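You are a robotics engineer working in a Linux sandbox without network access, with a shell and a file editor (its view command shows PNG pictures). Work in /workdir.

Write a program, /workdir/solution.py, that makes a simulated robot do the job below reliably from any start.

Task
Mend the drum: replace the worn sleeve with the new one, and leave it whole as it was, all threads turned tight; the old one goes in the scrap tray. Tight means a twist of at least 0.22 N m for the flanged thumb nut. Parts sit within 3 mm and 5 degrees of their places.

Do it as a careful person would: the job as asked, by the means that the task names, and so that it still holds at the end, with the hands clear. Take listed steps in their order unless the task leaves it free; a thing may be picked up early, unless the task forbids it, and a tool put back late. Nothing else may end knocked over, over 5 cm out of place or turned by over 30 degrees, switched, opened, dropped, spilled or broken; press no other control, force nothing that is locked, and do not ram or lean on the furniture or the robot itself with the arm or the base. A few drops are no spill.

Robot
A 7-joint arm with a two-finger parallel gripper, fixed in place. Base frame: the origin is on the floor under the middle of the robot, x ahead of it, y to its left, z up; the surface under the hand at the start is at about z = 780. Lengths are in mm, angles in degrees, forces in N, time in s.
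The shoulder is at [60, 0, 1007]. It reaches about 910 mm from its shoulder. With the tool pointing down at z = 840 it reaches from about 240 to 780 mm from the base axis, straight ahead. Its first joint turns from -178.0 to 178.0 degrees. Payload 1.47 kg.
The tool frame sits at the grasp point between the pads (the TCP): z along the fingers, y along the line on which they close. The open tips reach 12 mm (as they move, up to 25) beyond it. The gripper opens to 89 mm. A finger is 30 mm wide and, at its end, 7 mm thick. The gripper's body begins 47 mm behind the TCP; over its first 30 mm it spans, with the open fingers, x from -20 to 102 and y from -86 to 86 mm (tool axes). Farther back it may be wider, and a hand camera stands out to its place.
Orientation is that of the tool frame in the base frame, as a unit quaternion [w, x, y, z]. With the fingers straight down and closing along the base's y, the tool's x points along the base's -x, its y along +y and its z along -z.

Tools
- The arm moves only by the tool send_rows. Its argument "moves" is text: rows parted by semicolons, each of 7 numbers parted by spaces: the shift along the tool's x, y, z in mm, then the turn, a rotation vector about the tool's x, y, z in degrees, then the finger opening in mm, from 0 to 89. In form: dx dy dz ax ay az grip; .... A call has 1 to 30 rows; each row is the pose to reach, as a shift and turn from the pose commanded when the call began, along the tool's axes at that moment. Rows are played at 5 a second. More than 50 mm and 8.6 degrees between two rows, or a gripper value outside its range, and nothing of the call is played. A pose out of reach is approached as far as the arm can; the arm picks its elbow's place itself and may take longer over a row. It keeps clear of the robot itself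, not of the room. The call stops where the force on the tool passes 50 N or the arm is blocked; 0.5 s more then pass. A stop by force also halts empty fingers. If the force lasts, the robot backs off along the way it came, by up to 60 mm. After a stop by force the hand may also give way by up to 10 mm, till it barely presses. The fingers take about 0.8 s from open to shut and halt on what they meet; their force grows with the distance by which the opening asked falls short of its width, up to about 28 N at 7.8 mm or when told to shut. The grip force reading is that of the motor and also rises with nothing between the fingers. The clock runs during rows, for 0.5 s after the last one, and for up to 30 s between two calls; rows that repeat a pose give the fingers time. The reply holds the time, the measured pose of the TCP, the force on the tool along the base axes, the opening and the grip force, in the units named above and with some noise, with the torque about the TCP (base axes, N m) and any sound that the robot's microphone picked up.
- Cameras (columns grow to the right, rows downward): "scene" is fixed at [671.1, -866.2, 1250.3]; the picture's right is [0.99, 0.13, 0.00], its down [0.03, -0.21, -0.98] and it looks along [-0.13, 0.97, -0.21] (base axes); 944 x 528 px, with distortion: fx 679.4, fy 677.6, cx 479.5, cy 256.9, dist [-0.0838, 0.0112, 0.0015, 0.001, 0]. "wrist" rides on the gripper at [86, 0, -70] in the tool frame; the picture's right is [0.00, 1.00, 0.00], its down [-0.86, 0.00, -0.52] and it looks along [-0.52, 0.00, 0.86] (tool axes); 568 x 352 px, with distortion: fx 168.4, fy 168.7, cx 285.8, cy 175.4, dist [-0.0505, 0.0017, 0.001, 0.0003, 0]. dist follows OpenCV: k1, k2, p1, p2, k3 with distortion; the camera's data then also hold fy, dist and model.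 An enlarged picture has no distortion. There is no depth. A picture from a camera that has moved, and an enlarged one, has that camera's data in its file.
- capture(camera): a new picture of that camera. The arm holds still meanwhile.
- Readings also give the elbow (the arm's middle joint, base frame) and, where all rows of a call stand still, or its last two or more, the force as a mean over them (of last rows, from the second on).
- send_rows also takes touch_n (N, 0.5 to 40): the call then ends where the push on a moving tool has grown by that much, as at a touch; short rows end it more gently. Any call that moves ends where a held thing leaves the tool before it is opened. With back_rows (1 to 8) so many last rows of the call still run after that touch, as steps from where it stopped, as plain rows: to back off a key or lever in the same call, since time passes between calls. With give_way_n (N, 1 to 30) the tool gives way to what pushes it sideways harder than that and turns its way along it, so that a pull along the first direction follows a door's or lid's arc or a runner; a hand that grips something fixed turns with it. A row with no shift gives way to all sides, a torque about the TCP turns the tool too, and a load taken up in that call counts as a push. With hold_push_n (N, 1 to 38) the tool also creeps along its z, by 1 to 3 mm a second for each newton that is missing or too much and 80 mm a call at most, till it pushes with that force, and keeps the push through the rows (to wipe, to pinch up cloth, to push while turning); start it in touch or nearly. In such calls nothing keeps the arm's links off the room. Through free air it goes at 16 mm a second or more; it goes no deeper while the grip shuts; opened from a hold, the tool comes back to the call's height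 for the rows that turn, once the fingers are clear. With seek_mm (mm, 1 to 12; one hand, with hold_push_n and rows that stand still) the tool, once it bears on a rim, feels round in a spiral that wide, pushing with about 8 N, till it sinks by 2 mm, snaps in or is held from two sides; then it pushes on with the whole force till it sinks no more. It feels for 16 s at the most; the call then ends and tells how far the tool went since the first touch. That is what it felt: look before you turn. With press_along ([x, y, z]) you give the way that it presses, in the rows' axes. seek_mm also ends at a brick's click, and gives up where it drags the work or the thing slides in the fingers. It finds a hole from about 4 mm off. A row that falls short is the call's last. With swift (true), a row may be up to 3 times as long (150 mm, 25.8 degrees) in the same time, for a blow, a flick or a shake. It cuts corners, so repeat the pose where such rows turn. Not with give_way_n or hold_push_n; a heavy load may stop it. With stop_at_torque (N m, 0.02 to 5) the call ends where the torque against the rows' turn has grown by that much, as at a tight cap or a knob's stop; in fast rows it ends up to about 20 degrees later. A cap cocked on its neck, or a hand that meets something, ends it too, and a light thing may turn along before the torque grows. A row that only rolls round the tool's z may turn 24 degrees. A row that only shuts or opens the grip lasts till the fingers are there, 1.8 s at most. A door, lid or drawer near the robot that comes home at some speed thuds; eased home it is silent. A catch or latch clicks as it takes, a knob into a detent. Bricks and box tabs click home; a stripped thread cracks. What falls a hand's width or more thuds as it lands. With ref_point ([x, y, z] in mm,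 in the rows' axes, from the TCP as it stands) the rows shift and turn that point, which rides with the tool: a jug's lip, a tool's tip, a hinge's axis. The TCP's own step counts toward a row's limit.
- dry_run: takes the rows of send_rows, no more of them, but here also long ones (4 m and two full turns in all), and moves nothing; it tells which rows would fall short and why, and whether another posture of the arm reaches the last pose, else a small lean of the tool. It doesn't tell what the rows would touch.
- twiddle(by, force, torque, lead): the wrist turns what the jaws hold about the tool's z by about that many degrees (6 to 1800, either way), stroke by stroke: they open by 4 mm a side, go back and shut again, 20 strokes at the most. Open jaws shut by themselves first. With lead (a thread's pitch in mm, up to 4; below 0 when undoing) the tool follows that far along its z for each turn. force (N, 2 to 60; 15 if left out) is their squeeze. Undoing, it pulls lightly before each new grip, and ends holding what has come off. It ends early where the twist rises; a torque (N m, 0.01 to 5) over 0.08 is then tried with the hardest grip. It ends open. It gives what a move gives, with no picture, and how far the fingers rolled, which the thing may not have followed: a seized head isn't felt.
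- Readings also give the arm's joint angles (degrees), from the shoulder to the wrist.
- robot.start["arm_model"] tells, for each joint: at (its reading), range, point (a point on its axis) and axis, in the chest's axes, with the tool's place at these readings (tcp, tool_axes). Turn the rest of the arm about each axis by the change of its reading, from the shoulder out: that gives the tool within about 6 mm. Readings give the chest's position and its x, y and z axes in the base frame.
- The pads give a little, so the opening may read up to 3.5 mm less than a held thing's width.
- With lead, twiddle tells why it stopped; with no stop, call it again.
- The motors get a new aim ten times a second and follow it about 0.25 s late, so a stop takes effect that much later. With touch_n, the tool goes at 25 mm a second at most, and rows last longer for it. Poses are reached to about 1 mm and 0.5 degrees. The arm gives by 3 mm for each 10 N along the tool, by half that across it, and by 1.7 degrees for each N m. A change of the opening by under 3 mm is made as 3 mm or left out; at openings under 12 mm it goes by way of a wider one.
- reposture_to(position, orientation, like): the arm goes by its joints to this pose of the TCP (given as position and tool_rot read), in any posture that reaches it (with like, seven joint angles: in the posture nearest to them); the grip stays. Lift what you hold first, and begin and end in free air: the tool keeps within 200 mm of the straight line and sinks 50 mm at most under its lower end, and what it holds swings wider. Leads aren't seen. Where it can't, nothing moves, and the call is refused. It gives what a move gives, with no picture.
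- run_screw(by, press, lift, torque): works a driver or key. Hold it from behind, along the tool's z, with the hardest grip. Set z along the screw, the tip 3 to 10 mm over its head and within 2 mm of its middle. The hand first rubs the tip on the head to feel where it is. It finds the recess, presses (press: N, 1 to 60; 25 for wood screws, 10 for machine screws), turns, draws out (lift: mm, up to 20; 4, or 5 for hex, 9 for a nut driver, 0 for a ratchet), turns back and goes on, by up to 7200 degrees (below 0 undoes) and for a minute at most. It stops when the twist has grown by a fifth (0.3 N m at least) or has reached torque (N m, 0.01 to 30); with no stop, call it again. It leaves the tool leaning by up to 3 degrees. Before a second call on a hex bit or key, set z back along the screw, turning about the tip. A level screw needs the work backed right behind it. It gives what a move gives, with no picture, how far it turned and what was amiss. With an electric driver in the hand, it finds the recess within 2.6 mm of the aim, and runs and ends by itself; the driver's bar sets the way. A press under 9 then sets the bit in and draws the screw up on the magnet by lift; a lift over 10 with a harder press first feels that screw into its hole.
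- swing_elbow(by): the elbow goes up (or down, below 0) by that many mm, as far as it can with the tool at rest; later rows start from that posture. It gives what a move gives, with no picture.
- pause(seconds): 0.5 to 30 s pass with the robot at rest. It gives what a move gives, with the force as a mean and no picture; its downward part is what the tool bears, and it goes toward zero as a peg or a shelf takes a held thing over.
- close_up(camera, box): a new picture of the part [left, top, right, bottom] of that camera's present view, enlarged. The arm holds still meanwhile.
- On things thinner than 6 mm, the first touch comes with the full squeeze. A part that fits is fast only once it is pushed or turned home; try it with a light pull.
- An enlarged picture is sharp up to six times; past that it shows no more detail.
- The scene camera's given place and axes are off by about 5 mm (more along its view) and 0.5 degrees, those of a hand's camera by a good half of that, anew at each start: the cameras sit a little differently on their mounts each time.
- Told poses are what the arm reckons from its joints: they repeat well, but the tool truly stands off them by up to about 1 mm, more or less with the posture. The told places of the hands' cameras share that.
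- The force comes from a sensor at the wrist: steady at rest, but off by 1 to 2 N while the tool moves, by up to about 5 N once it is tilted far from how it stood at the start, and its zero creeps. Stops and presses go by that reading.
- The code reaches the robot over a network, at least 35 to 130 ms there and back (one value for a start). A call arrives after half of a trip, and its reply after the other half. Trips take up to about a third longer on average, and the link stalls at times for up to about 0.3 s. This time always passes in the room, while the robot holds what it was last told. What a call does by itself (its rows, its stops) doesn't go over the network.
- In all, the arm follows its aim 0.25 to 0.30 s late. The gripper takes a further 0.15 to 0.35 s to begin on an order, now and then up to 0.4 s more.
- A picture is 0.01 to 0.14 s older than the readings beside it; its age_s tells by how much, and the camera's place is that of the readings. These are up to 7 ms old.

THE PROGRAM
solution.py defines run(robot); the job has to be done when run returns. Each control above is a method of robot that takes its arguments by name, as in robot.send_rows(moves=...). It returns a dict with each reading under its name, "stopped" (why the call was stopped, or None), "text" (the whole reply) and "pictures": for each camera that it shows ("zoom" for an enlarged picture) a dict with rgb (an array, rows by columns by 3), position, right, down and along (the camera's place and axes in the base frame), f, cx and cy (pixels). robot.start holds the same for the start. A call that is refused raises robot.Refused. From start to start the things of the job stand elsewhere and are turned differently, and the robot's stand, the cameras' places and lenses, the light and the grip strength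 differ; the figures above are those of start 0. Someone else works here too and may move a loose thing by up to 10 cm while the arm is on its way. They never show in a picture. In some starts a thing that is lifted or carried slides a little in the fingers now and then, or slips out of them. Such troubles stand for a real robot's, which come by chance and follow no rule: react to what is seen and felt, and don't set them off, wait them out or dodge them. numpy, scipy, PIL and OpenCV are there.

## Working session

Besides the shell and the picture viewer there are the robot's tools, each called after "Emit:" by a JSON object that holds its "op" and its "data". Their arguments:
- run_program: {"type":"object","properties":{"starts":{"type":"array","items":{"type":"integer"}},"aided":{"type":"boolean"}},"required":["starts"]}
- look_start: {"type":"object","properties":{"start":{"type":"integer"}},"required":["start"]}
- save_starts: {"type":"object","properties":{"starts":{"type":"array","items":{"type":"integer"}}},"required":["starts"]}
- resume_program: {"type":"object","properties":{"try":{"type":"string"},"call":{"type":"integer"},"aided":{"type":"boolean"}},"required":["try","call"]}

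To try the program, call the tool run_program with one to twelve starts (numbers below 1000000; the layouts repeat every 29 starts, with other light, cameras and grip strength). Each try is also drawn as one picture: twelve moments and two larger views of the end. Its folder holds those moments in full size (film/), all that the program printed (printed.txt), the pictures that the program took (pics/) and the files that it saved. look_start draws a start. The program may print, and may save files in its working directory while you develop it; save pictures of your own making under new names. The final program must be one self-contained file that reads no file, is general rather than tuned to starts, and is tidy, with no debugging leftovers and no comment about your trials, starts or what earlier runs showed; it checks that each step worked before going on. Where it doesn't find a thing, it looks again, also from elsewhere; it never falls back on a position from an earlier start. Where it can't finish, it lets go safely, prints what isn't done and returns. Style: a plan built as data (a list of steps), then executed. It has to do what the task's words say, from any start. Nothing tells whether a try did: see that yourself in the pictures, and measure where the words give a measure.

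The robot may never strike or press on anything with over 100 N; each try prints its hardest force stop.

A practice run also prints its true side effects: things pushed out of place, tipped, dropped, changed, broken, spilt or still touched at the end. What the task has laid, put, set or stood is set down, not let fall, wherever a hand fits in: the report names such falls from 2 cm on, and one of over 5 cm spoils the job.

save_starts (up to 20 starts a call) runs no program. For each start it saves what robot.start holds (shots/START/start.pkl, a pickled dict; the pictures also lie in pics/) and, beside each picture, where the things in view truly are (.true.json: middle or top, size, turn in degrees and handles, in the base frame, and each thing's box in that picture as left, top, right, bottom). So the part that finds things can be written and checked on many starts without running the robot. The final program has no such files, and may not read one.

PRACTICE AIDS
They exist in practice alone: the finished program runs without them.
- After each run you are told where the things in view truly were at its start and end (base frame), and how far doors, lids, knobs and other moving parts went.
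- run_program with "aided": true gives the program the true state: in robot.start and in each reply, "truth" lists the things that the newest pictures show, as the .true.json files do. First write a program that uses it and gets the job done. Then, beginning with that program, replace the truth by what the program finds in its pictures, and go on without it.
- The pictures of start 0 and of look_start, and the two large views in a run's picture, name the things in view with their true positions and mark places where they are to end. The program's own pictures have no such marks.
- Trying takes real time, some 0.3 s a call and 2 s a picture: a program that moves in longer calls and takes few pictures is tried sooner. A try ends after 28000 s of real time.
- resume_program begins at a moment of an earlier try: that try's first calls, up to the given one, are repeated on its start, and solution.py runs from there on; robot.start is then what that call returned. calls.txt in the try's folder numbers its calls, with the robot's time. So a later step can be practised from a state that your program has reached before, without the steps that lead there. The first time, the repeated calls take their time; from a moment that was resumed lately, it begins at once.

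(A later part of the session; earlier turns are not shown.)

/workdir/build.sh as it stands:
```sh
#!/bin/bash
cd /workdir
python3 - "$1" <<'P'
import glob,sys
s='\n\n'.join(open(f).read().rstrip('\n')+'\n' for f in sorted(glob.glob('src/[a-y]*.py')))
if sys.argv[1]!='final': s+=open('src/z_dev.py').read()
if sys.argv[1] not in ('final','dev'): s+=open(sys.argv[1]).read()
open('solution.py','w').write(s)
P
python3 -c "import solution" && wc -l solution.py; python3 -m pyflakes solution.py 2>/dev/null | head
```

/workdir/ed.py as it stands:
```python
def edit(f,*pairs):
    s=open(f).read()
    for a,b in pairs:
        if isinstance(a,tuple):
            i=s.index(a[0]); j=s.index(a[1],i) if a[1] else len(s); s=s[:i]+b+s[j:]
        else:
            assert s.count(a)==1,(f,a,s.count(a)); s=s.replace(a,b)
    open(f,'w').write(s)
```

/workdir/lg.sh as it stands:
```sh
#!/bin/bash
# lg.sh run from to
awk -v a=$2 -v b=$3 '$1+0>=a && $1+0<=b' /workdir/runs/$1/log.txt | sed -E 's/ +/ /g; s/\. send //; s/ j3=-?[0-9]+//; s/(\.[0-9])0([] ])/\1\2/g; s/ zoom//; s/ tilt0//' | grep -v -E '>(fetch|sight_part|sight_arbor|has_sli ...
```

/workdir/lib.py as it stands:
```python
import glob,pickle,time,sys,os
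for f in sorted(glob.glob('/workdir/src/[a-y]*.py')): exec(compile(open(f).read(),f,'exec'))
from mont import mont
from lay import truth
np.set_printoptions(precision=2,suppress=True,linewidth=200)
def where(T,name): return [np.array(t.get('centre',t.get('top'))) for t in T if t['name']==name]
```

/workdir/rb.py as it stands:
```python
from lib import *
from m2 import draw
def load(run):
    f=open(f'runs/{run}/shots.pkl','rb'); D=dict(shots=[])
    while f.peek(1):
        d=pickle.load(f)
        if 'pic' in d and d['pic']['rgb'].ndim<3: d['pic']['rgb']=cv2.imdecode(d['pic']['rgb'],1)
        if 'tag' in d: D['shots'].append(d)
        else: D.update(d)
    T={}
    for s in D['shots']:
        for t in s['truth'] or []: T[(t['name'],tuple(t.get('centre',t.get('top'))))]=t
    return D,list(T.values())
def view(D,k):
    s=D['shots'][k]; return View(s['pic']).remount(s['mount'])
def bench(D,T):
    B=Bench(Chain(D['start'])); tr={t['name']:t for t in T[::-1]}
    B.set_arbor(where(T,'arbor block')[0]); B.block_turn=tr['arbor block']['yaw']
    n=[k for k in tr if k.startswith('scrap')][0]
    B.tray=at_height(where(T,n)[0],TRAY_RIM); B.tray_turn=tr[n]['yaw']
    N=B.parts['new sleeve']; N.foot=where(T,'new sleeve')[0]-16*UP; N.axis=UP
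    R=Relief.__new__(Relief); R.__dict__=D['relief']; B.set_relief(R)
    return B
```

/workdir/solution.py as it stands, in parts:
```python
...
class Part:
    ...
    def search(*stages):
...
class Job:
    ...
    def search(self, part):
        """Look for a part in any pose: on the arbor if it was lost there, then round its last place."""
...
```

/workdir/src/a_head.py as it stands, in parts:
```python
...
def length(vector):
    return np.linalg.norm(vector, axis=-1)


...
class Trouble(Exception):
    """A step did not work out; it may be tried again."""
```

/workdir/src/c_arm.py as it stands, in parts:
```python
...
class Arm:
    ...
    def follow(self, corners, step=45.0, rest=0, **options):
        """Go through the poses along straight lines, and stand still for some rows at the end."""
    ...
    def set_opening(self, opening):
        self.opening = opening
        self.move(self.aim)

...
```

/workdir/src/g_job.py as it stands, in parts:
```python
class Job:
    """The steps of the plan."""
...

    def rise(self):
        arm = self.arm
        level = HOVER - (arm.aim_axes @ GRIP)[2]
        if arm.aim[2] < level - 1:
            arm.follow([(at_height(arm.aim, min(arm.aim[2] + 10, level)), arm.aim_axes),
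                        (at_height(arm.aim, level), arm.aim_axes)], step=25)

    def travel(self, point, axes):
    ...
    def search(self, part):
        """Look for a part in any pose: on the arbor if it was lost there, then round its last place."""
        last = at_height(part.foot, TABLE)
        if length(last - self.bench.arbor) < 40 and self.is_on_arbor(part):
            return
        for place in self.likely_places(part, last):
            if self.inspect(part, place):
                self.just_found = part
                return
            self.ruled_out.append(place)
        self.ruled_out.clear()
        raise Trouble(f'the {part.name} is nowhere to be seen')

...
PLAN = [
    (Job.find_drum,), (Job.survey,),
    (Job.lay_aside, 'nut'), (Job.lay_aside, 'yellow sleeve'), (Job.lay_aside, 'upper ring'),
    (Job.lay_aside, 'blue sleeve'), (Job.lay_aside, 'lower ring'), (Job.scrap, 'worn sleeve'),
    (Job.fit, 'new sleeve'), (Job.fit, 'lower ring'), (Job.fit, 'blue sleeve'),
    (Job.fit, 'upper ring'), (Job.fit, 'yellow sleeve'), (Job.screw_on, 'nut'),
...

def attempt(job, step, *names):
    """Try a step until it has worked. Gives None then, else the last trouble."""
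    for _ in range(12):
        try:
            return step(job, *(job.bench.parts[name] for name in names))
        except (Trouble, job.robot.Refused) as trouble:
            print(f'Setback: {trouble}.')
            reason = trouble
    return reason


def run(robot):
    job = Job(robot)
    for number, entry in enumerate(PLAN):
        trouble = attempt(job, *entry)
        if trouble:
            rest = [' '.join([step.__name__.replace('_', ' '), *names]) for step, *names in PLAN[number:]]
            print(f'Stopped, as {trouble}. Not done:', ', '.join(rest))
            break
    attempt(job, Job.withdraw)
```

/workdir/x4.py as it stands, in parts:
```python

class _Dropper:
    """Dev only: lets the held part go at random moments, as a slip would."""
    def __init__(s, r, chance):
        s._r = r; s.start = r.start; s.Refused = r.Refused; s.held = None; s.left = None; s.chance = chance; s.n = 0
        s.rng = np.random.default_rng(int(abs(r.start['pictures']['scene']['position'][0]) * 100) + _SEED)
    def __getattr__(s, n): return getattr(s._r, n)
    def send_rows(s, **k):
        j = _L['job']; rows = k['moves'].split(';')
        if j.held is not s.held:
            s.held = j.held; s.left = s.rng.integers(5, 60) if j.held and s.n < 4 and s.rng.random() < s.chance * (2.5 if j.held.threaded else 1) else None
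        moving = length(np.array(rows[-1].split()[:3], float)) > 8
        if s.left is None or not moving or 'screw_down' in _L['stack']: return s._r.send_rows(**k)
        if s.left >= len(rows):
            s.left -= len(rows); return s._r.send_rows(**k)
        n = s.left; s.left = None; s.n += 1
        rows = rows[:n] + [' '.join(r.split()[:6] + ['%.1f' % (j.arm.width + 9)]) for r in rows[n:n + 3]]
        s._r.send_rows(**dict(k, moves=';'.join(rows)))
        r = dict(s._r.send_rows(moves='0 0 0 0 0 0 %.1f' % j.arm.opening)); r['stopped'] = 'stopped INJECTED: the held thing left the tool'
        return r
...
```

```bash
cd /workdir && cat src/e_parts.py src/b_view.py src/d_map.py
```

```text
@dataclass(eq=False)
class Hold:
    """How a part sits in the hand: its foot and its axis, in tool axes."""
    foot: np.ndarray
    axis: np.ndarray

    @classmethod
    def upright(cls, tilt, level):
        """The hand leans by tilt, and the grip point is on the part's axis, that far over its foot."""
        axis = UP @ lean(0, tilt)
        return cls(GRIP - level * axis, axis)

    @property
    def tilt(self):
        """The lean of the hand at which the part is upright."""
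        return np.degrees(np.arctan2(-self.axis[0], -self.axis[2]))

    @property
    def by_faces(self):
        return abs(self.axis[1]) > 0.7


@dataclass(eq=False)
class Part:
    """A round part with rims of (radius, height).

    rests gives the angles from upright at which it lies still, each with the number of further grips that it then
    takes to stand it up. foot and axis tell where it is; axis is None while it is held or has to be looked for.
    """
    name: str
    colour: str | None
    rims: tuple
    radius: float
    bore: float
    hold: Hold = None
    rests: dict = None
    threaded: bool = False
    foot: np.ndarray = None
    axis: np.ndarray = None

    @property
    def height(self):
        return self.rims[-1][1]

    @property
    def girth(self):
        return max(self.rims)[0]

    @property
    def middle(self):
        return self.foot + self.height / 2 * self.axis

    def span(self, hold):
        """The least and the greatest width that the fingers may meet."""
        return (self.height, self.height) if hold.by_faces else (2 * self.radius, 2 * self.girth)

    def opening(self, hold):
        return self.span(hold)[1] + 15

    def foot_level(self, axes):
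        """How far the foot is above the part's lowest point."""
        return np.max([radius * length(axes * FLAT) - z * axes[..., 2] for radius, z in self.rims], 0)

    def resting_axes(self):
        axes = np.vstack([-lean(np.arange(5, 360, 15 if tip % 180 else 360), tip)[:, :, 2] for tip in self.rests])
        return axes if self.rests[180] else axes[axes @ [0, 1, 1] > 0]

    def settled(self, axis):
        """The axis with which the part comes to rest if it is set down with the given one."""
        axes = -lean(bearing(axis), np.array(list(self.rests)))[:, :, 2]
        return best_of(axes, axes @ axis)[0]

    def centred(self, hold):
        """The hold once the closing fingers have brought the part into line with them."""
        middle = (hold.foot + self.height / 2 * hold.axis) * [1, 0, 1]
        axis = unit(hold.axis * ([0, 1, 0] if hold.by_faces else [1, 0, 1]))
        if axis[2] > 0 and not self.rests[180]:
            axis = -axis
        return Hold(middle - self.height / 2 * axis, axis)


def make_parts():
    sleeve = dict(rims=((24.7, 0), (24.7, 32)), radius=25, bore=6.7,
                  hold=Hold.upright(40, 28), rests={0: 0, 90: 1, 180: 0})
    ring = dict(rims=((19.1, 0), (20, 0.9), (20, 11.1), (19.1, 12)), radius=20, bore=7,
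                hold=Hold.upright(40, 22), rests={0: 0, 90: 1, 180: 0})
    nut = dict(rims=((20.8, 0), (20.8, 3.2), (17.1, 10), (17.1, 19.7)), radius=17, bore=4,
               hold=Hold.upright(0, 21), rests={0: 0, 106: 1, 180: 2}, threaded=True)
    parts = [Part('worn sleeve', None, **sleeve), Part('lower ring', None, **ring),
             Part('blue sleeve', 'blue', **sleeve), Part('upper ring', None, **ring),
             Part('yellow sleeve', 'yellow', **sleeve), Part('nut', 'brass', **nut),
             Part('new sleeve', 'red', **sleeve)]
    return {part.name: part for part in parts}


def outline(part, feet, axes, eye):
    """Points and directions of a part's edges for many poses, and which of them face the eye."""
    feet, axes = feet[:, None], np.broadcast_to(axes, feet.shape)[:, None]
    level = np.sum((eye - feet) * axes, -1, keepdims=True)
    out = eye - feet - level * axes
    away = np.maximum(length(out)[..., None], 1e-6)
    near = out / away
    side = np.cross(axes, near)
    points, directions, shown = [], [], []

    def circle(radius, z, count, wall):
        angle = np.linspace(0, 2 * np.pi, count, endpoint=False)[:, None]
        points.append(feet + z * axes + radius * (np.cos(angle) * near + np.sin(angle) * side))
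        directions.append((np.cos(angle) * side - np.sin(angle) * near) * 2 * np.pi * radius / count)
        over_face = (z == part.height) * (level - z) - (z == 0) * level
        face = np.clip(radius * over_face / away / 3 - 0.4, 0, 1)
        shown.append(np.maximum(face, wall & (np.cos(angle) * away > radius)))

    for rim in part.rims:
        circle(*rim, 36, True)
    circle(part.bore, np.where(level > 0, part.height, 0), 16, False)
    for (radius, bottom), (upper, top) in itertools.pairwise(part.rims):
        cosine = np.minimum(radius / away, 1)
        for sign in (-1, 1) if radius == upper else ():
            rim = feet + radius * (cosine * near + sign * np.sqrt(1 - cosine ** 2) * side)
            points.append(rim + np.linspace(bottom, top, 7)[1:-1, None] * axes)
            directions.append(np.broadcast_to(axes * (top - bottom) / 5, points[-1].shape))
            shown.append(np.repeat(cosine < 1, 5, 1))
    return np.concatenate(points, 1), np.concatenate(directions, 1), np.concatenate(shown, 1)[..., 0]


def edge_score(view, part, feet, axes, slack, sharp=False, summed=False):
    """How well the picture's edges follow the part's outline, for many poses: a share, or a length if summed."""
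    pixels_per_mm = view.lens[0, 0] / max(np.median((feet - view.place) @ view.axes[:, 2]), 50)
    field = view.edges(round(max(slack * pixels_per_mm, 0.6), 1), sharp)
    axes, scores = np.broadcast_to(axes, feet.shape), []
    for first in range(0, len(feet), 2000):
        points, directions, shown = outline(part, feet[first:first + 2000], axes[first:first + 2000], view.place)
        pixels = view.project(points)
        run = (view.project(points + directions) - pixels) @ [1, 1j]
        found = ndimage.map_coordinates(field, [pixels[..., 1], pixels[..., 0]], order=1)
        weight = shown * np.abs(run) * length(points - view.place) / view.lens[0, 0] + 1e-9
        match = -np.real(found * np.exp(-2j * np.angle(run)))
        scores.append(np.sum((match - 0.08) * weight, 1) if summed else np.average(match, 1, weight))
    return np.concatenate(scores)


def locate(view, part, guess, reach, axis=UP):
    """Foot of a part with that axis within reach of the guess, and how sure that is, from 0 to 1."""
    feet = grid(guess, reach, 2.0, guess[2]).reshape(-1, 3)
    foot = feet[edge_score(view, part, feet, axis, 0.7).argmax()]
    for span, step in ((2.0, 0.5), (0.5, 0.1)):
        feet = grid(foot, span, step, foot[2]).reshape(-1, 3)
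        foot = feet[edge_score(view, part, feet, axis, 0.6, sharp=True).argmax()]
    return foot, edge_score(view, part, foot[None], axis, 0.5)[0]


def slid_to(view, part, foot, axis, across):
    """Foot and axis of a held part if it has clearly slid between pads which lie across that direction, else None."""
    frame, middle = np.array([np.cross(across, axis), across, axis]), foot + part.height / 2 * axis

    def search(*stages):
        pose = np.zeros(4)
        for spans, counts, slack in stages:
            poses = pose + list(itertools.product(*(np.linspace(-s, s, n) for s, n in zip(spans, counts))))
            axes = turn(np.outer(poses[:, 3], across)) @ axis
            feet = middle + poses[:, :3] @ frame - part.height / 2 * axes
            fits = edge_score(view, part, feet, axes, slack, sharp=True, summed=True)
            best = (fits * (1 - length(poses / [100, 1000, 150, 250]))).argmax()
            pose = poses[best]
        return fits[best], (feet[best], axes[best])

    unmoved = search(((2, 1, 2, 0), (9, 5, 9, 1), 0.3))[0]
    fit, found = search(((10, 0, 12, 24), (11, 1, 25, 13), 0.6), ((3, 1, 1, 4), (9, 5, 7, 9), 0.35),
                        ((0.8, 0.2, 0.3, 1.5), (7, 3, 5, 7), 0.3))
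    return found if fit > 60 and unmoved < fit * (0.8 if part.threaded else 0.55) else None


def resting_scores(views, part, places):
    """The part's middles if it lay over the places in each of its resting axes, and how well these fit."""
    axes = part.resting_axes()
    middles = places + (part.foot_level(axes) + part.height / 2 * axes[:, 2])[:, None, None] * UP
    return middles, np.mean([[edge_score(view, part, some - part.height / 2 * axis, axis, 1.5)
                              for some, axis in zip(middles, axes)] for view in views], 0)


def refine(views, part, middle, axis, leaning):
    """The best pose near the given one, as the length of outline that fits, the foot and the axis."""
    random = np.random.default_rng(0)
    for scale in np.geomspace(1, 0.06, 9):
        shifts, turns = random.normal(0, scale, (2, 300, 3))
        shifts[0] = turns[0] = 0
        middles = middle + shifts * [3, 3, 6 * leaning]
        axes = turn(12 * turns * [leaning, leaning, 1]) @ axis
        feet = middles - part.height / 2 * axes
        scores = np.mean([edge_score(view, part, feet, axes, max(1.5 * scale, 0.4), sharp=True, summed=True)
                          for view in views], 0)
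        middle, axis = middles[scores.argmax()], axes[scores.argmax()]
    return scores.max(), middle - part.height / 2 * axis, axis


def sightings(view, part, places):
    """Where the part seems to lie over the places: the length of outline that fits, and its middle."""
    middles, scores = resting_scores([view], part, places)
    for peak in peaks(places, scores.max(0), 0.3, 10):
        near = length(places - peak) < 7
        starts = [(best_of(middles[k, near], scores[k, near])[0], part.resting_axes()[k])
                  for k in np.argsort(-scores[:, near].max(1))[:2]]
        fit, foot, axis = max((refine([view], part, *start, False) for start in starts), key=lambda fit: fit[0])
        if fit > 45 and has_colour([view], part, foot, axis):
            yield fit, foot + part.height / 2 * axis


def find_pose(views, part, places):
    """For a part that lies or leans over one of the places: the length of outline that fits, its foot and axis."""
    middles, scores = resting_scores(views, part, places)
    starts = [(middles[k, scores[k].argmax()], part.resting_axes()[k]) for k in np.argsort(-scores.max(1))[:5]]
    resting, leaning = (max((refine(views, part, *start, free) for start in starts), key=lambda fit: fit[0])
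                        for free in (False, True))
    return leaning[0], *(leaning if leaning[0] > 1.45 * resting[0] else resting)[1:]


def has_colour(views, part, foot, axis):
    """Whether the wall, as far as it shows in that pose, has the part's colour, or is plain if the part has none."""
    views = [view for view in views
             if length(np.cross(view.place - foot, axis)) - part.radius > 0.1 * length(view.place - foot)]

    def tint(colour):
        return np.mean([view.wall_tint(colour, foot[None], part.radius, part.height, axis) for view in views])
    return not views or (tint(part.colour) > 0.1 if part.colour else max(map(tint, ('red', 'blue', 'yellow'))) < 0.27)


def find_square(views, colour, side, guess, reach):
    """Middle and turn of a level square of the colour, and how clearly it stands out."""
    plane = grid(guess, reach + side, 3.0, guess[2])
    seen = sum(view.sample(view.sight, plane) for view in views)
    tint = sum(view.sample(view.sight * view.tint(colour), plane) for view in views) / np.maximum(seen, 1)
    allowed, found = length(plane - guess) <= reach, []
    for angle in range(0, 90, 3):
        beyond = np.abs(grid([0, 0], side, 3.0, 0) @ turn(angle * UP)).max(-1) - side / 2
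        inner, outer = (beyond > -12) & (beyond <= 0), (beyond > 0) & (beyond < 12)
        middle, score = best_of(plane, cv2.filter2D(tint, -1, inner / inner.sum() - outer / outer.sum()) - ~allowed)
        found.append((middle, angle, score))
    return max(found, key=lambda entry: entry[2])
class View:
    """An undistorted picture together with the place and axes of its camera."""

    def __init__(self, picture):
        self.rgb = np.ascontiguousarray(picture['rgb'])
        self.lens = np.array([[picture['f'], 0, picture['cx']],
                              [0, picture.get('fy', picture['f']), picture['cy']], [0, 0, 1.0]])
        if 'dist' in picture:
            self.rgb = cv2.undistort(self.rgb, self.lens, np.array(picture['dist'], float))
        self.told_place = np.array(picture['position'], float)
        self.told_axes = Rotation.from_matrix(
            np.array([picture['right'], picture['down'], picture['along']]).T).as_matrix()
        self.place, self.axes = self.told_place, self.told_axes

    def remount(self, mount):
        """Correct the camera's pose by a shift and a turn along its own axes."""
        self.place = self.told_place + self.told_axes @ mount[:3]
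        self.axes = self.told_axes @ turn(mount[3:])
        return self

    def project(self, points):
        seen = (points - self.place) @ self.axes @ self.lens.T
        return np.where(seen[..., 2:] > 1, seen[..., :2] / np.maximum(seen[..., 2:], 1), -99.0)

    def sample(self, image, points):
        """Values of a picture-sized image where the points appear, 0 outside of it."""
        pixels = self.project(points)
        return ndimage.map_coordinates(image, [pixels[..., 1], pixels[..., 0]], np.float32, order=1)

    @functools.lru_cache(maxsize=4)
    def tint(self, colour):
        """How strongly each pixel has the colour, from 0 to 1."""
        hsv = cv2.cvtColor(cv2.GaussianBlur(self.rgb.astype(np.float32), (0, 0), 0.7), cv2.COLOR_RGB2HSV)
        hue, spread = HUES[colour]
        strength = hsv[..., 1] * hsv[..., 2] / (hsv[..., 2] + 10)
        return strength * np.exp(-0.5 * (wrap(hsv[..., 0] - hue) / spread) ** 4)

    @functools.lru_cache(maxsize=2)
    def gradient(self):
        """The colour gradient as complex numbers at twice its angle, and its energy."""
        shade = np.sqrt(self.rgb.astype(np.float32) + 10)
        dx, dy = (ndimage.gaussian_filter(shade, (1, 1, 0), order) for order in ((0, 1, 0), (1, 0, 0)))
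        return ((dx + 1j * dy) ** 2).sum(-1), (dx ** 2 + dy ** 2).sum(-1)

    @functools.lru_cache(maxsize=2)
    def crests(self):
        """The gradient along the very crests of the edges, of about unit size."""
        field = ndimage.gaussian_filter(self.gradient()[0], 0.7)
        size, angle = np.abs(field), np.angle(field) / 2
        pixels, across = np.indices(size.shape), np.array([np.sin(angle), np.cos(angle)])
        beside = [ndimage.map_coordinates(size, pixels + way * across, order=1) for way in (-1.5, 1.5)]
        return field / (size + 4 * np.percentile(size, 25) + 0.004) * (size > np.maximum(*beside))

    @functools.lru_cache(maxsize=8)
    def edges(self, blur, sharp):
        """The gradient, evened out so that faint edges count nearly as much as strong ones."""
        if sharp:
            return ndimage.gaussian_filter(self.crests(), blur) * blur / 0.6
        field, energy = (ndimage.gaussian_filter(image, blur) for image in self.gradient())
        return field / (energy + 2 * np.percentile(energy, 25) + 0.004)

    def wall_tint(self, colour, feet, radius, height, axis=UP):
        """Mean tint on the near wall of cylinders, less the tint just beside them."""
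        side = radius * unit(np.cross(axis, self.place - feet))
        near, image = np.cross(side, axis), self.tint(colour)
        on = [self.sample(image, feet + out + share * height * axis)
              for out in (0.7 * (near - side), near, 0.7 * (near + side)) for share in (0.2, 0.5, 0.8)]
        beside = [self.sample(image, feet + out * side + height / 2 * axis) for out in (-1.4, 1.4)]
        return np.maximum(np.mean(on, 0) - np.mean(beside, 0), 0)


def drum_score(views, feet):
    """How well a yellow sleeve above a blue one shows at each of the places."""
    return np.mean([np.sqrt(view.wall_tint('yellow', at_height(feet, 898), 25, 32)
                            * view.wall_tint('blue', at_height(feet, 854), 25, 32)) for view in views], 0)
def finger_tip(opening):
    return np.interp(opening, [30, 50, 66, 89], [25.5, 23.5, 20, 12.5])


def hand_points(opening):
    """Points on the outline of the hand and its camera, in tool axes."""
    half, tip = opening / 2, finger_tip(opening)
    knuckle = np.interp(opening, [0, 89], [62, 86])

    def box(x0, x1, z0, z1):
        return [(x0, z0), (x1, z0), (x1, z1), (x0, z1)]

    solids = [([(-16, tip - 41), (16, tip - 41), (16, tip - 2), (14, tip), (-14, tip), (-16, tip - 2)], half, half + 8),
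              (box(-10, 10, tip - 55, tip - 14), half + 15, half + 15),
              (box(-9, 9, -50, tip - 52), half + 22, half + 30),
              (box(-8, 8, -72, -47), 58, knuckle),
              ([(-21, -47), (29, -47), (29, -85), (38, -120), (38, -160), (-38, -160), (-33, -100), (-23, -80)], 0, 51),
              (box(-56, -33, -118, -81), 0, 17),
              ([(75, -80), (97, -66), (109, -86), (87, -101), (37, -130)], 0, 15)]
    points = []
    for corners, inner, outer in solids:
        corners = np.array(corners, float)
        for a, b in zip(corners, np.roll(corners, 1, 0)):
            for x, z in np.linspace(a, b, int(length(b - a) / 10) + 1, endpoint=False):
                points += [(x, side * y, z) for y in np.linspace(inner, outer, int((outer - inner) / 11 + 1.9))
                           for side in (-1, 1)]
    return np.unique(points, axis=0)


def open_sight(view, arm, load=()):
    """Mask of the pixels of a wrist picture that the hand and its load do not hide."""
    points = hand_points(arm.width)
    points = np.vstack([points[(points[:, 2] > -100) & (points[:, 0] < 40)], *load]) @ arm.axes.T + arm.place
    mask = np.ones(view.rgb.shape[:2], np.float32)
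    for pixel, depth in zip(view.project(points), (points - view.place) @ view.axes[:, 2]):
        if depth > 10:
            cv2.circle(mask, pixel.astype(int).tolist(), int(8 * view.lens[0, 0] / depth), 0, -1)
    return mask


class Relief:
    """Height of all that stands round a place, and the bare table there, from overlapping pictures."""
    CELL = 5.0
    REACH = 520.0
    LEVELS = np.arange(0.0, 281.0, 5.0)

    def __init__(self, pairs, middle):
        self.cells = grid(middle, self.REACH, self.CELL, TABLE)
        shape = (len(self.LEVELS), *self.cells.shape[:2])
        empty, surface = np.zeros(shape, np.int16), np.zeros(shape, np.int16)
        for one, other in pairs:
            lookup = self.match(one, other)
            for k, level in enumerate(self.LEVELS):
                stretch = (one.place[2] - TABLE) / (one.place[2] - TABLE - level)
                above = level - lookup(one.place + (self.cells - one.place) * stretch)
                empty[k] += above > (15 if k else 80)
                surface[k] += np.abs(above) <= 15
        self.table = (surface[0] >= 2) & (surface[0] > 3 * empty[0])
        levels = self.LEVELS[:, None, None]
        lowest_air = np.where((empty >= 2) & (empty > surface), levels, self.LEVELS[-1] + 15).min(0)
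        highest_solid = np.where((surface >= 3) & (surface > empty), levels, 0).max(0)
        self.height = ndimage.median_filter(np.maximum(lowest_air, highest_solid) - 12, 3)

    @staticmethod
    def match(one, other, step=2.0, size=700):
        """Stereo: gives for a point of the table's plane the height of what the first view sees there."""
        base = length((other.place - one.place) * FLAT)
        along = (other.place - one.place) * FLAT / base
        frame = np.array([along, np.cross(UP, along), UP])
        corner = at_height(one.place, TABLE) - size / 2 * step * (frame[0] + frame[1])
        rows, columns = np.indices((size, size), np.float32)
        textures, sights = [], []
        for view in (one, other):
            onto = view.lens @ view.axes.T @ np.column_stack([*step * frame[:2], corner - view.place])
            grey, sight = (cv2.warpPerspective(image, onto, (size, size), flags=cv2.INTER_LINEAR | cv2.WARP_INVERSE_MAP)
                           for image in (np.log(view.rgb.mean(-1, np.float32) + 15), view.sight))
            sight *= onto[2, 0] * columns + onto[2, 1] * rows + onto[2, 2] > 1
            detail = cv2.GaussianBlur(grey, (0, 0), 0.8) - cv2.GaussianBlur(grey, (0, 0), 4)
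            detail /= np.sqrt(cv2.GaussianBlur(detail ** 2, (0, 0), 3) + 1e-4)
            textures.append(np.clip(128 + 30 * detail * sight, 0, 255).astype(np.uint8))
            sights.append(sight)
        matcher = cv2.StereoSGBM_create(-32, 112, 7, P1=600, P2=6000, disp12MaxDiff=1, preFilterCap=63,
                                        uniquenessRatio=8, speckleWindowSize=100, speckleRange=1)
        shift = matcher.compute(*textures).astype(np.float32) / 16
        valid = (shift >= -32) & (sights[0] * cv2.remap(sights[1], columns - shift, rows, cv2.INTER_LINEAR) > 0.99)
        heights = np.where(valid, (one.place[2] - TABLE) * shift / np.maximum(base / step + shift, 1), np.nan)
        heights -= np.median(heights[np.abs(heights) < 30]) if np.any(np.abs(heights) < 30) else 0

        def lookup(points):
            index = (points - corner) @ frame.T / step
            return ndimage.map_coordinates(heights, [index[..., 1], index[..., 0]], order=0, cval=np.nan)
        return lookup


def distance_field(height, cell):
    """Distance to a height map at each level and cell; below 0 inside it."""
    levels = np.arange(0, height.max() + 60, cell, dtype=np.float32)
    field = np.full((len(levels), *height.shape), 500, np.float32)
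    for k, level in enumerate(levels[levels <= height.max()]):
        solid = height >= level
        aside = ndimage.distance_transform_edt(~solid, cell).astype(np.float32)
        np.minimum(field[k:], np.hypot(aside, (levels[k:] - level)[:, None, None]), out=field[k:])
        field[k, solid] = cell - ndimage.distance_transform_edt(solid, cell)[solid]
    return field
```

```bash
cd /workdir && cat > t_.py <<'P'
from rb import *
D,T=load('024_start121')
last=None
for k,s in enumerate(D['shots']):
    h=[(t['centre'],t.get('yaw')) for t in s['truth'] or [] if 'holder' in t['name']]
    b=[t['centre'] for t in s['truth'] or [] if 'block' in t['name']]
    if b: blk=np.array(b[0])
    h=[x for x in h if length(np.array(x[0])-blk)<230]
    if h and h!=last: print(k,s['clock'],s['tag'],h); last=h
P
python3 t_.py
```

```text
0 0 find_drum/spot_drum [([310.0, 410.0, 859.0], 0.0)]
24 169.6 lay_aside/fetch/search/look_from_above [([298.0, 408.0, 859.0], -8.0)]
```

```bash
cd /workdir && ./lg.sh 024_start121 155 172 200; ./lg.sh 024_start124 165 190 200
```

```text
 155.9 #97 12 [389.8 548.6 969.0] F [0.5 0.1 0.2] T0.0 w31.2 
 157.8 #98 6 touch=5 [389.2 548.5 973.6] F [0.5 -0.2 -1.0] T-0.01 w31.2 
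 158.9 #99 3 [389.3 548.6 973.6] F [0.5 0.1 -1.1] T-0.01 w31.2 
 158.9 #99 H-0.0/21.0/0.6
 161.0 #100 7 touch=7 [390.0 548.3 1005.6] F [0.5 -0.1 -1.4] T0.0 w31.2 
 161.0 #100 >set_down . table
 161.0 #100 >hover G([495.0 429.0 780.0]H-0.0/21.0/0.6 h145/t-0 room52 c-31) table
 162.9 #101 11 [392.8 439.5 1006.5] F [0.3 0.0 0.0] T0.0 w21.6 in row 6: the held thing left the tool thud
 164.7 #102 6 [393.0 439.5 1006.1] F [0.46 0.22 0.09] T0.0 w21.6 
 164.7 #102 TROUBLE the nut slipped out of the fingers
 164.7 #102 >lay_aside nut
 164.7 #102 >search nut
 169.6 #103 21 [377.0 424.4 1015.9] F [0.3 0.3 0.5] T-0.01 w21.9 
 169.6 #104 <has_colour nut True
 169.6 #104 sightings (119.6 [364.2 350.5 789.9])
 169.6 #104 >inspect nut [364.2 350.5 789.9]
 165.5 #96 6 [550.6 155.9 1004.2] F [-0.2 0.2 -1.1] T0.01 w31.2 
 165.5 #97 PIC 24 flanged thumb nut [551.0, 157.0, 983.0] tilt1 hand[0.3 1.0 21.2]
 165.5 #97 <slid_to nut None
 165.5 #97 <has_slid False
 170.8 #98 21 touch=6 [550.3 156.5 900.8] F [0.0 0.3 -0.9] T0.01 w31.2 
 176.6 #99 16 touch=6 [550.8 157.2 821.8] F [0.1 0.29 0.63] T0.01 w31.6 INJECTED: the held thing left the tool
 178.6 #100 6 [550.8 157.2 821.8] F [0.2 0.64 0.66] T0.0 w31.6 
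 178.6 #100 TROUBLE the hand met something on its way down
 178.6 #100 >lay_aside nut
 178.6 #100 >set_down . table
 178.6 #100 >hover G([626.3 156.3 780.0]H0.1/21.0/0.2 h135/t-0 room47 c-31) table
 181.2 #101 8 [550.5 157.4 1005.8] F [-0.2 0.5 -0.9] T-0.02 w31.6 
 183.0 #102 5 [626.5 155.4 1005.9] F [-0.1 0.1 -0.8] T-0.01 w31.6 
 183.0 #103 PIC 25 flanged thumb nut [627.0, 156.0, 974.0] hand[0.1 0.8 31.9]
 183.0 #103 <slid_to nut ([627.1 154.2 963.6] [-0.0 0.0 1.0])
 183.0 #103 H-0.4/32.3/1.0
 183.0 #103 <has_slid True
 183.0 #103 >hover G([626.3 156.3 780.0]H-0.4/32.3/1.0 h135/t-1 room47 c-31) table
 185.2 #104 3 [625.3 156.1 1005.7] F [-0.1 0.3 -1.0] T0.0 w31.6 
 185.2 #105 PIC 26 flanged thumb nut [625.0, 156.0, 974.0] tilt1 hand[-0.0 -0.2 31.7]
 185.2 #105 <slid_to nut None
 185.2 #105 <has_slid False
```

```bash
cd /workdir && cat > t_.py <<'P'
from rb import *
D,T=load('024_start121')
for k,s in enumerate(D['shots'][:27]):
    h=[(t['centre'],t.get('yaw'),t.get('size')) for t in s['truth'] or [] if 'holder' in t['name']]
    print(k,s['clock'],s['tag'],np.round(s['place']),[x for x in h if abs(x[0][0]-305)<30 and abs(x[0][1]-410)<30])
P
python3 t_.py; ./lg.sh 024_start121 40 100 200
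```

```text
0 0 find_drum/spot_drum [ 137.  363. 1200.] [([310.0, 410.0, 859.0], 0.0, [81.0, 96.0, 158.0])]
1 1.8 find_drum/view_from [ 207.  446. 1150.] [([310.0, 410.0, 859.0], 0.0, [81.0, 96.0, 158.0])]
2 3.5 find_drum [ 337.  466. 1095.] [([310.0, 410.0, 859.0], 0.0, [81.0, 96.0, 158.0])]
3 5.3 find_drum [388. 552. 995.] [([310.0, 410.0, 859.0], 0.0, [81.0, 96.0, 158.0])]
4 7.2 find_drum [346. 483. 995.] [([310.0, 410.0, 859.0], 0.0, [81.0, 96.0, 158.0])]
5 10.3 find_drum [362. 510. 996.] [([310.0, 410.0, 859.0], 0.0, [81.0, 96.0, 158.0])]
6 11.6 find_drum [388. 552. 996.] [([310.0, 410.0, 859.0], 0.0, [81.0, 96.0, 158.0])]
7 14.7 find_drum [347. 483. 995.] [([310.0, 410.0, 859.0], 0.0, [81.0, 96.0, 158.0])]
8 16.6 find_drum [387. 552. 995.] [([310.0, 410.0, 859.0], 0.0, [81.0, 96.0, 158.0])]
9 24.1 survey/view_from [ 432.  281. 1130.] [([310.0, 410.0, 859.0], 0.0, [81.0, 96.0, 158.0])]
10 25.5 survey/view_from [ 377.  341. 1130.] [([310.0, 410.0, 859.0], 0.0, [81.0, 96.0, 158.0])]
11 26.9 survey/view_from [ 313.  390. 1130.] [([310.0, 410.0, 859.0], 0.0, [81.0, 96.0, 158.0])]
12 28.2 survey/view_from [ 241.  428. 1130.] [([310.0, 410.0, 859.0], 0.0, [81.0, 96.0, 158.0])]
13 29.5 survey/view_from [ 164.  452. 1130.] [([310.0, 410.0, 859.0], 0.0, [81.0, 96.0, 158.0])]
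14 30.9 survey/view_from [  84.  463. 1131.] [([310.0, 410.0, 859.0], 0.0, [81.0, 96.0, 158.0])]
15 32.3 survey/view_from [   4.  462. 1130.] [([310.0, 410.0, 859.0], 0.0, [81.0, 96.0, 158.0])]
16 35.3 survey/view_from [ 172.  606. 1123.] [([310.0, 410.0, 859.0], 0.0, [81.0, 96.0, 158.0])]
17 36.8 survey/view_from [ 245.  590. 1123.] [([310.0, 410.0, 859.0], 0.0, [81.0, 96.0, 158.0])]
18 38.1 survey/view_from [ 313.  562. 1123.] [([310.0, 410.0, 859.0], 0.0, [81.0, 96.0, 158.0])]
19 39.4 survey/view_from [ 379.  529. 1123.] [([310.0, 410.0, 859.0], 0.0, [81.0, 96.0, 158.0])]
20 40.8 survey/view_from [ 439.  487. 1122.] [([310.0, 410.0, 859.0], 0.0, [81.0, 96.0, 158.0])]
21 42.2 survey/view_from [ 494.  438. 1123.] [([310.0, 410.0, 859.0], 0.0, [81.0, 96.0, 158.0])]
22 43.5 survey/view_from [ 543.  383. 1122.] [([310.0, 410.0, 859.0], 0.0, [81.0, 96.0, 158.0])]
23 57.5 lay_aside/fetch/pull_off/go_to_arbor/sight_arbor [ 390.  548. 1005.] [([310.0, 410.0, 859.0], 0.0, [81.0, 96.0, 158.0])]
24 169.6 lay_aside/fetch/search/look_from_above [ 377.  424. 1016.] [([298.0, 408.0, 859.0], -8.0, [81.0, 96.0, 158.0])]
25 179.4 lay_aside/fetch/search/inspect/look_from_above [ 404.  316. 1016.] [([298.0, 408.0, 859.0], -8.0, [81.0, 96.0, 158.0])]
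26 182.2 lay_aside/fetch/search/inspect/look_from_above [ 404.  316. 1016.] [([298.0, 408.0, 859.0], -8.0, [81.0, 96.0, 158.0])]
 40.8 #43 3 [438.9 487.1 1122.5] F [-0.3 0.5 -0.1] T-0.03 w88.8 
 40.8 #44 <view_from .
 40.8 #44 >view_from 45.31 670.59 0 -22
 42.2 #45 3 [493.7 438.0 1122.8] F [-0.2 0.5 -0.2] T-0.03 w88.8 
 42.2 #46 <view_from .
 42.2 #46 >view_from 38.47 670.59 0 -22
 43.5 #47 3 [542.8 383.3 1122.3] F [-0.7 0.3 -0.2] T-0.03 w88.8 
 43.5 #48 <view_from .
 43.5 #48 <find_square ([390.0 549.0 804.0] 87 0.08)
 43.5 #48 <find_square ([54.0 519.0 815.0] 84 0.38)
 43.5 #48 >spot_new_sleeve ..
 43.5 #48 >lay_aside nut
 43.5 #48 >pull_off nut
 43.5 #48 >go_to_arbor nut 930.0 -135.00
 43.5 #48 >hover G([390.0 549.0 780.0]H-0.0/21.0/0.0 h-76/t0 room0 c0) drum
 56.3 #49 21 [366.3 486.9 1010.6] F [0.7 0.1 0.4] T-0.01 w56.7 
 57.5 #50 3 [390.2 548.5 1005.4] F [0.2 0.2 -0.5] T0.0 w56.7 
 57.5 #51 <locate yellow sleeve ([389.9 548.6 898.0] 0.69)
 58.8 #52 3 [390.2 548.7 1006.0] F [0.08 0.21 -0.14] T-0.01 w56.7 
 61.5 #53 10 touch=6 [389.7 548.5 960.7] F [0.1 0.1 0.0] T0.01 w56.7 
 62.7 #54 3 [389.8 548.3 960.5] F [0.22 0.27 -0.04] T0.01 w56.7 
 64.1 #55 1 [390.4 548.4 960.9] F [0.79 0.66 -0.08] T0.07 w32.4 
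 65.3 #56 3 [390.4 548.4 960.9] F [1.9 0.9 -0.0] T0.07 w32.4 
 65.3 #56 >unscrew nut
 66.7 #57 4 [390.3 548.5 960.6] F [-0.2 -1.7 8.8] T0.04 w31.2 
 71.9 #58 23 [390.4 548.4 961.4] F [-0.9 -4.1 8.9] T-0.03 w31.2 
 73.3 #59 4 [390.5 548.4 961.4] F [0.8 -0.9 0.4] T-0.02 w31.2 
 74.5 #60 1 [390.4 548.4 961.3] F [0.5 0.01 0.01] T0.0 w44.7 
 77.5 #61 12 [389.4 549.0 961.7] F [-0.1 0.1 0.2] T0.01 w44.7 
 78.7 #62 1 [390.3 548.6 961.6] F [0.96 0.74 0.2] T0.01 w31.2 
 80.1 #63 4 [390.3 548.6 961.6] F [-1.5 -2.9 9.6] T-0.05 w31.2 
 85.3 #64 23 [390.0 548.3 962.2] F [-1.3 -5.1 10.0] T-0.04 w31.2 
 86.7 #65 4 [390.0 548.3 962.2] F [0.7 -0.6 0.6] T-0.01 w31.2 
 88.1 #66 1 [390.0 548.3 962.2] F [0.49 -0.2 0.1] T0.0 w44.7 
 91.3 #67 12 [390.3 548.4 962.0] F [0.3 0.0 -0.1] T0.01 w44.7 
 92.5 #68 1 [390.3 548.4 962.0] F [0.25 -0.07 0.21] T0.01 w31.2 
 95.6 #69 12 [390.3 548.4 962.9] F [0.1 0.0 0.4] T-0.02 w31.2 
 96.8 #70 1 [390.3 548.4 962.9] F [0.31 -0.08 0.19] T0.0 w44.7 
 99.8 #71 12 [390.4 547.9 963.3] F [0.2 0.1 0.3] T-0.01 w44.7 
```

```bash
cd /workdir && cat > t_.py <<'P'
import glob,re,numpy as np
rows=[]
for f in sorted(glob.glob('runs/*/log.txt')):
    L=open(f).read().split('\n')
    inj='_Dropper' in open(f.replace('log.txt','solution.py')).read()
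    for i,l in enumerate(L):
        m=re.search(r'TROUBLE the (.*) slipped',l)
        if not m: continue
        mv=[x for x in L[max(0,i-12):i] if re.search(r'\. send',x)]
        left=[k for k,x in enumerate(mv) if 'left the tool' in x]
        if not left: continue
        k=left[-1]
        if 'INJ' in mv[k]: kind='inj'
        else: kind='nat'
        pos=lambda x: np.array(re.search(r'\[([-\d. ]+)\]',x).group(1).split(),float)
        p=pos(mv[k]); q=pos(mv[k-1]) if k else p*np.nan
        end=None
        for x in L[i+1:i+400]:
            if 'nowhere' in x: break
            mm=re.search(r'>hover G\(\[([-\d. ]+)\](H\S+)',x)
            if mm: end=np.array(mm.group(1).split(),float); break
        ax=[x for x in L[i+1:i+400] if '<find_pose' in x]
        d=p-q
        mode='up' if d[2]>5 and np.hypot(*d[:2])<10 else 'down' if d[2]<-5 and np.hypot(*d[:2])<10 else 'side'
        print(f.split('/')[1],kind,m.group(1).ljust(14),mode.ljust(5),'z%.0f'%p[2],'moved %.0f'%np.linalg.norm(d),'rolled', 'LOST' if end is None else '%.0f'%np.hypot(*(end-p)[:2]))
P
python3 t_.py > v/slips.txt; grep nat v/slips.txt; grep -c inj v/slips.txt
```

```text
011_start12 nat upper ring     down  z927 moved 77 rolled 0
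011_start3 nat upper ring     up    z976 moved 61 rolled 377
011_start9 nat nut            down  z932 moved 74 rolled 0
020_start4 nat nut            side  z991 moved nan rolled 3
021_start14 nat new sleeve     side  z1003 moved 37 rolled 151
022_start3 nat lower ring     down  z967 moved 37 rolled 7
023_start100 nat nut            down  z882 moved 20 rolled 4
023_start100 nat new sleeve     up    z1004 moved 188 rolled 69
023_start102 nat upper ring     up    z904 moved 95 rolled 8
023_start106 nat upper ring     up    z908 moved 99 rolled 7
023_start108 nat upper ring     up    z1005 moved 195 rolled 46
023_start109 nat lower ring     up    z919 moved 47 rolled 6
024_start116 nat yellow sleeve  up    z1003 moved 187 rolled 234
024_start117 nat upper ring     up    z939 moved 23 rolled 6
024_start117 nat lower ring     down  z904 moved 102 rolled 2
024_start117 nat nut            side  z1007 moved 40 rolled 102
024_start121 nat nut            side  z1006 moved 109 rolled 94
024_start121 nat nut            up    z912 moved 97 rolled 7
024_start123 nat nut            up    z928 moved 117 rolled 2
29
```

```bash
cd /workdir && python3 - <<'P'
from ed import edit
edit('src/a_head.py', ('''    """A step did not work out; it may be tried again."""
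''','''    """A step did not work out; it may be tried again."""


class Lost(Trouble):
    """A part was looked for all over the table in vain."""
'''))
edit('src/g_job.py',
 ("""        raise Trouble(f'the {part.name} is nowhere to be seen')""","""        raise Lost(f'the {part.name} is nowhere to be seen')"""),
 (('def attempt(job', None), '''def attempt(job, step, *names):
    """Try a step until it has worked. False if the patience runs out before that."""
    patience = 12
    while patience > 0:
        try:
            step(job, *(job.bench.parts[name] for name in names))
            return True
        except (Trouble, job.robot.Refused) as trouble:
            print(f'Setback: {trouble}.')
            patience -= 3 if isinstance(trouble, Lost) else 1
    return False


def run(robot):
    job = Job(robot)
    left = list(itertools.dropwhile(lambda entry: attempt(job, *entry), PLAN))
    if not attempt(job, Job.withdraw):
        left.append((Job.withdraw,))
    if left:
        print('Not done:', ', '.join(' '.join([step.__name__.replace('_', ' '), *names]) for step, *names in left))
'''))
P
tail -32 src/g_job.py; ls runs/025_start208/pics | grep png | tr '\n' ' '; cat mont.py
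```

```text
        arm.move(arm.aim + 90 * (UP - toward(bearing(arm.aim - self.shoulder))))


PLAN = [
    (Job.find_drum,), (Job.survey,),
    (Job.lay_aside, 'nut'), (Job.lay_aside, 'yellow sleeve'), (Job.lay_aside, 'upper ring'),
    (Job.lay_aside, 'blue sleeve'), (Job.lay_aside, 'lower ring'), (Job.scrap, 'worn sleeve'),
    (Job.fit, 'new sleeve'), (Job.fit, 'lower ring'), (Job.fit, 'blue sleeve'),
    (Job.fit, 'upper ring'), (Job.fit, 'yellow sleeve'), (Job.screw_on, 'nut'),
]


def attempt(job, step, *names):
    """Try a step until it has worked. False if the patience runs out before that."""
    patience = 12
    while patience > 0:
        try:
            step(job, *(job.bench.parts[name] for name in names))
            return True
        except (Trouble, job.robot.Refused) as trouble:
            print(f'Setback: {trouble}.')
            patience -= 3 if isinstance(trouble, Lost) else 1
    return False


def run(robot):
    job = Job(robot)
    left = list(itertools.dropwhile(lambda entry: attempt(job, *entry), PLAN))
    if not attempt(job, Job.withdraw):
        left.append((Job.withdraw,))
    if left:
        print('Not done:', ', '.join(' '.join([step.__name__.replace('_', ' '), *names]) for step, *names in left))
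000_scene.png 000_wrist.png 001_scene.png 003_wrist.png 005_zoom.png 008_zoom.png 010_zoom.png 012_zoom.png 015_zoom.png 017_zoom.png 019_zoom.png 023_wrist.png 025_wrist.png 028_wrist.png 030_wrist.png 032_wrist.png 034_wrist.png 037_wrist.png 039_wrist.png 041_wrist.png 044_wrist.png 046_wrist.png 048_wrist.png 050_wrist.png 053_wrist.png 057_zoom.png 124_zoom.png 126_zoom.png 134_zoom.png 136_zoom.png 146_zoom.png 153_zoom.png 156_zoom.png 165_zoom.png 172_zoom.png 174_zoom.png 190_zoom.png 197_zoom.png 200_zoom.png 211_zoom.png 218_zoom.png 220_zoom.png 231_zoom.png 236_zoom.png 242_zoom.png 245_zoom.png 250_zoom.png 263_zoom.png 267_zoom.png 269_zoom.png 272_zoom.png 278_zoom.png 288_zoom.png 289_zoom.png 313_zoom.png 318_zoom.png 330_zoom.png 332_zoom.png 335_zoom.png 342_zoom.png 351_zoom.png 352_zoom.png 364_zoom.png 370_zoom.png 382_zoom.png 383_zoom.png 397_zoom.png 403_zoom.png 413_zoom.png 414_zoom.png 429_zoom.png 434_zoom.png 445_zoom.png 446_zoom.png 459_zoom.png 464_zoom.png 476_zoom.png 477_zoom.png import sys,cv2,numpy as np
def mont(files,cols,out,scale=1.0,labels=None):
    ims=[cv2.imread(f) if isinstance(f,str) else f for f in files]
    ims=[cv2.resize(i,None,fx=scale,fy=scale,interpolation=cv2.INTER_AREA if scale<1 else cv2.INTER_CUBIC) for i in ims]
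    h=max(i.shape[0] for i in ims);w=max(i.shape[1] for i in ims)
    rows=(len(ims)+cols-1)//cols
    M=np.zeros((rows*h,cols*w,3),np.uint8)
    for k,i in enumerate(ims):
        i=i.copy()
        if labels: cv2.putText(i,str(labels[k]),(5,18),0,0.6,(0,255,255),2)
        M[k//cols*h:k//cols*h+i.shape[0],k%cols*w:k%cols*w+i.shape[1]]=i
    cv2.imwrite(out,M)
if __name__=='__main__':
    mont(sys.argv[4:],int(sys.argv[2]),sys.argv[1],float(sys.argv[3]),[f.split('/')[-1][:-4] for f in sys.argv[4:]])
```

```bash
cd /workdir && python3 - <<'P'
from ed import edit
edit('src/g_job.py',
 ('''    job = Job(robot)
    left = list(itertools.dropwhile(lambda entry: attempt(job, *entry), PLAN))
''','''    job, left = Job(robot), list(PLAN)
    while left and attempt(job, *left[0]):
        left.pop(0)
'''),
 ('''        if arm.aim[2] < level - 1:
            arm.follow(''','''        if arm.aim[2] < level - 1:
            if not self.held and arm.width > arm.opening + 4:
                arm.set_opening(min(arm.width + 15, 89))
            arm.follow('''),
 ('''    def rise(self):
''','''    def rise(self):
        """Lift the hand above the things, taking along nothing but the held part."""
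'''))
P
P=runs/025_start208/pics; python3 mont.py v/a.png 4 0.5 $P/250_zoom.png $P/263_zoom.png $P/267_zoom.png $P/278_zoom.png; python3 -c "
import cv2; print(cv2.imread('v/a.png').shape)"
```

```text
(176, 1136, 3)
```

View /workdir/v/a.png

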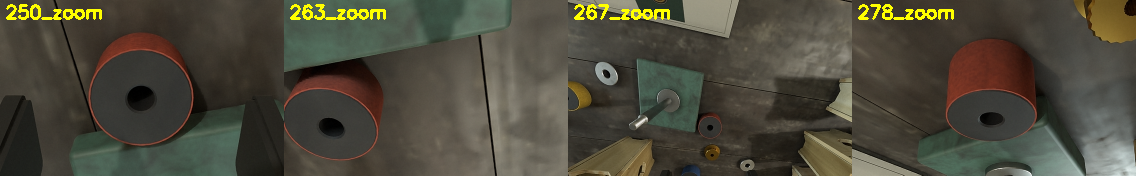

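```bash
cd /workdir && ./build.sh final
```

```text
1592 solution.py
```

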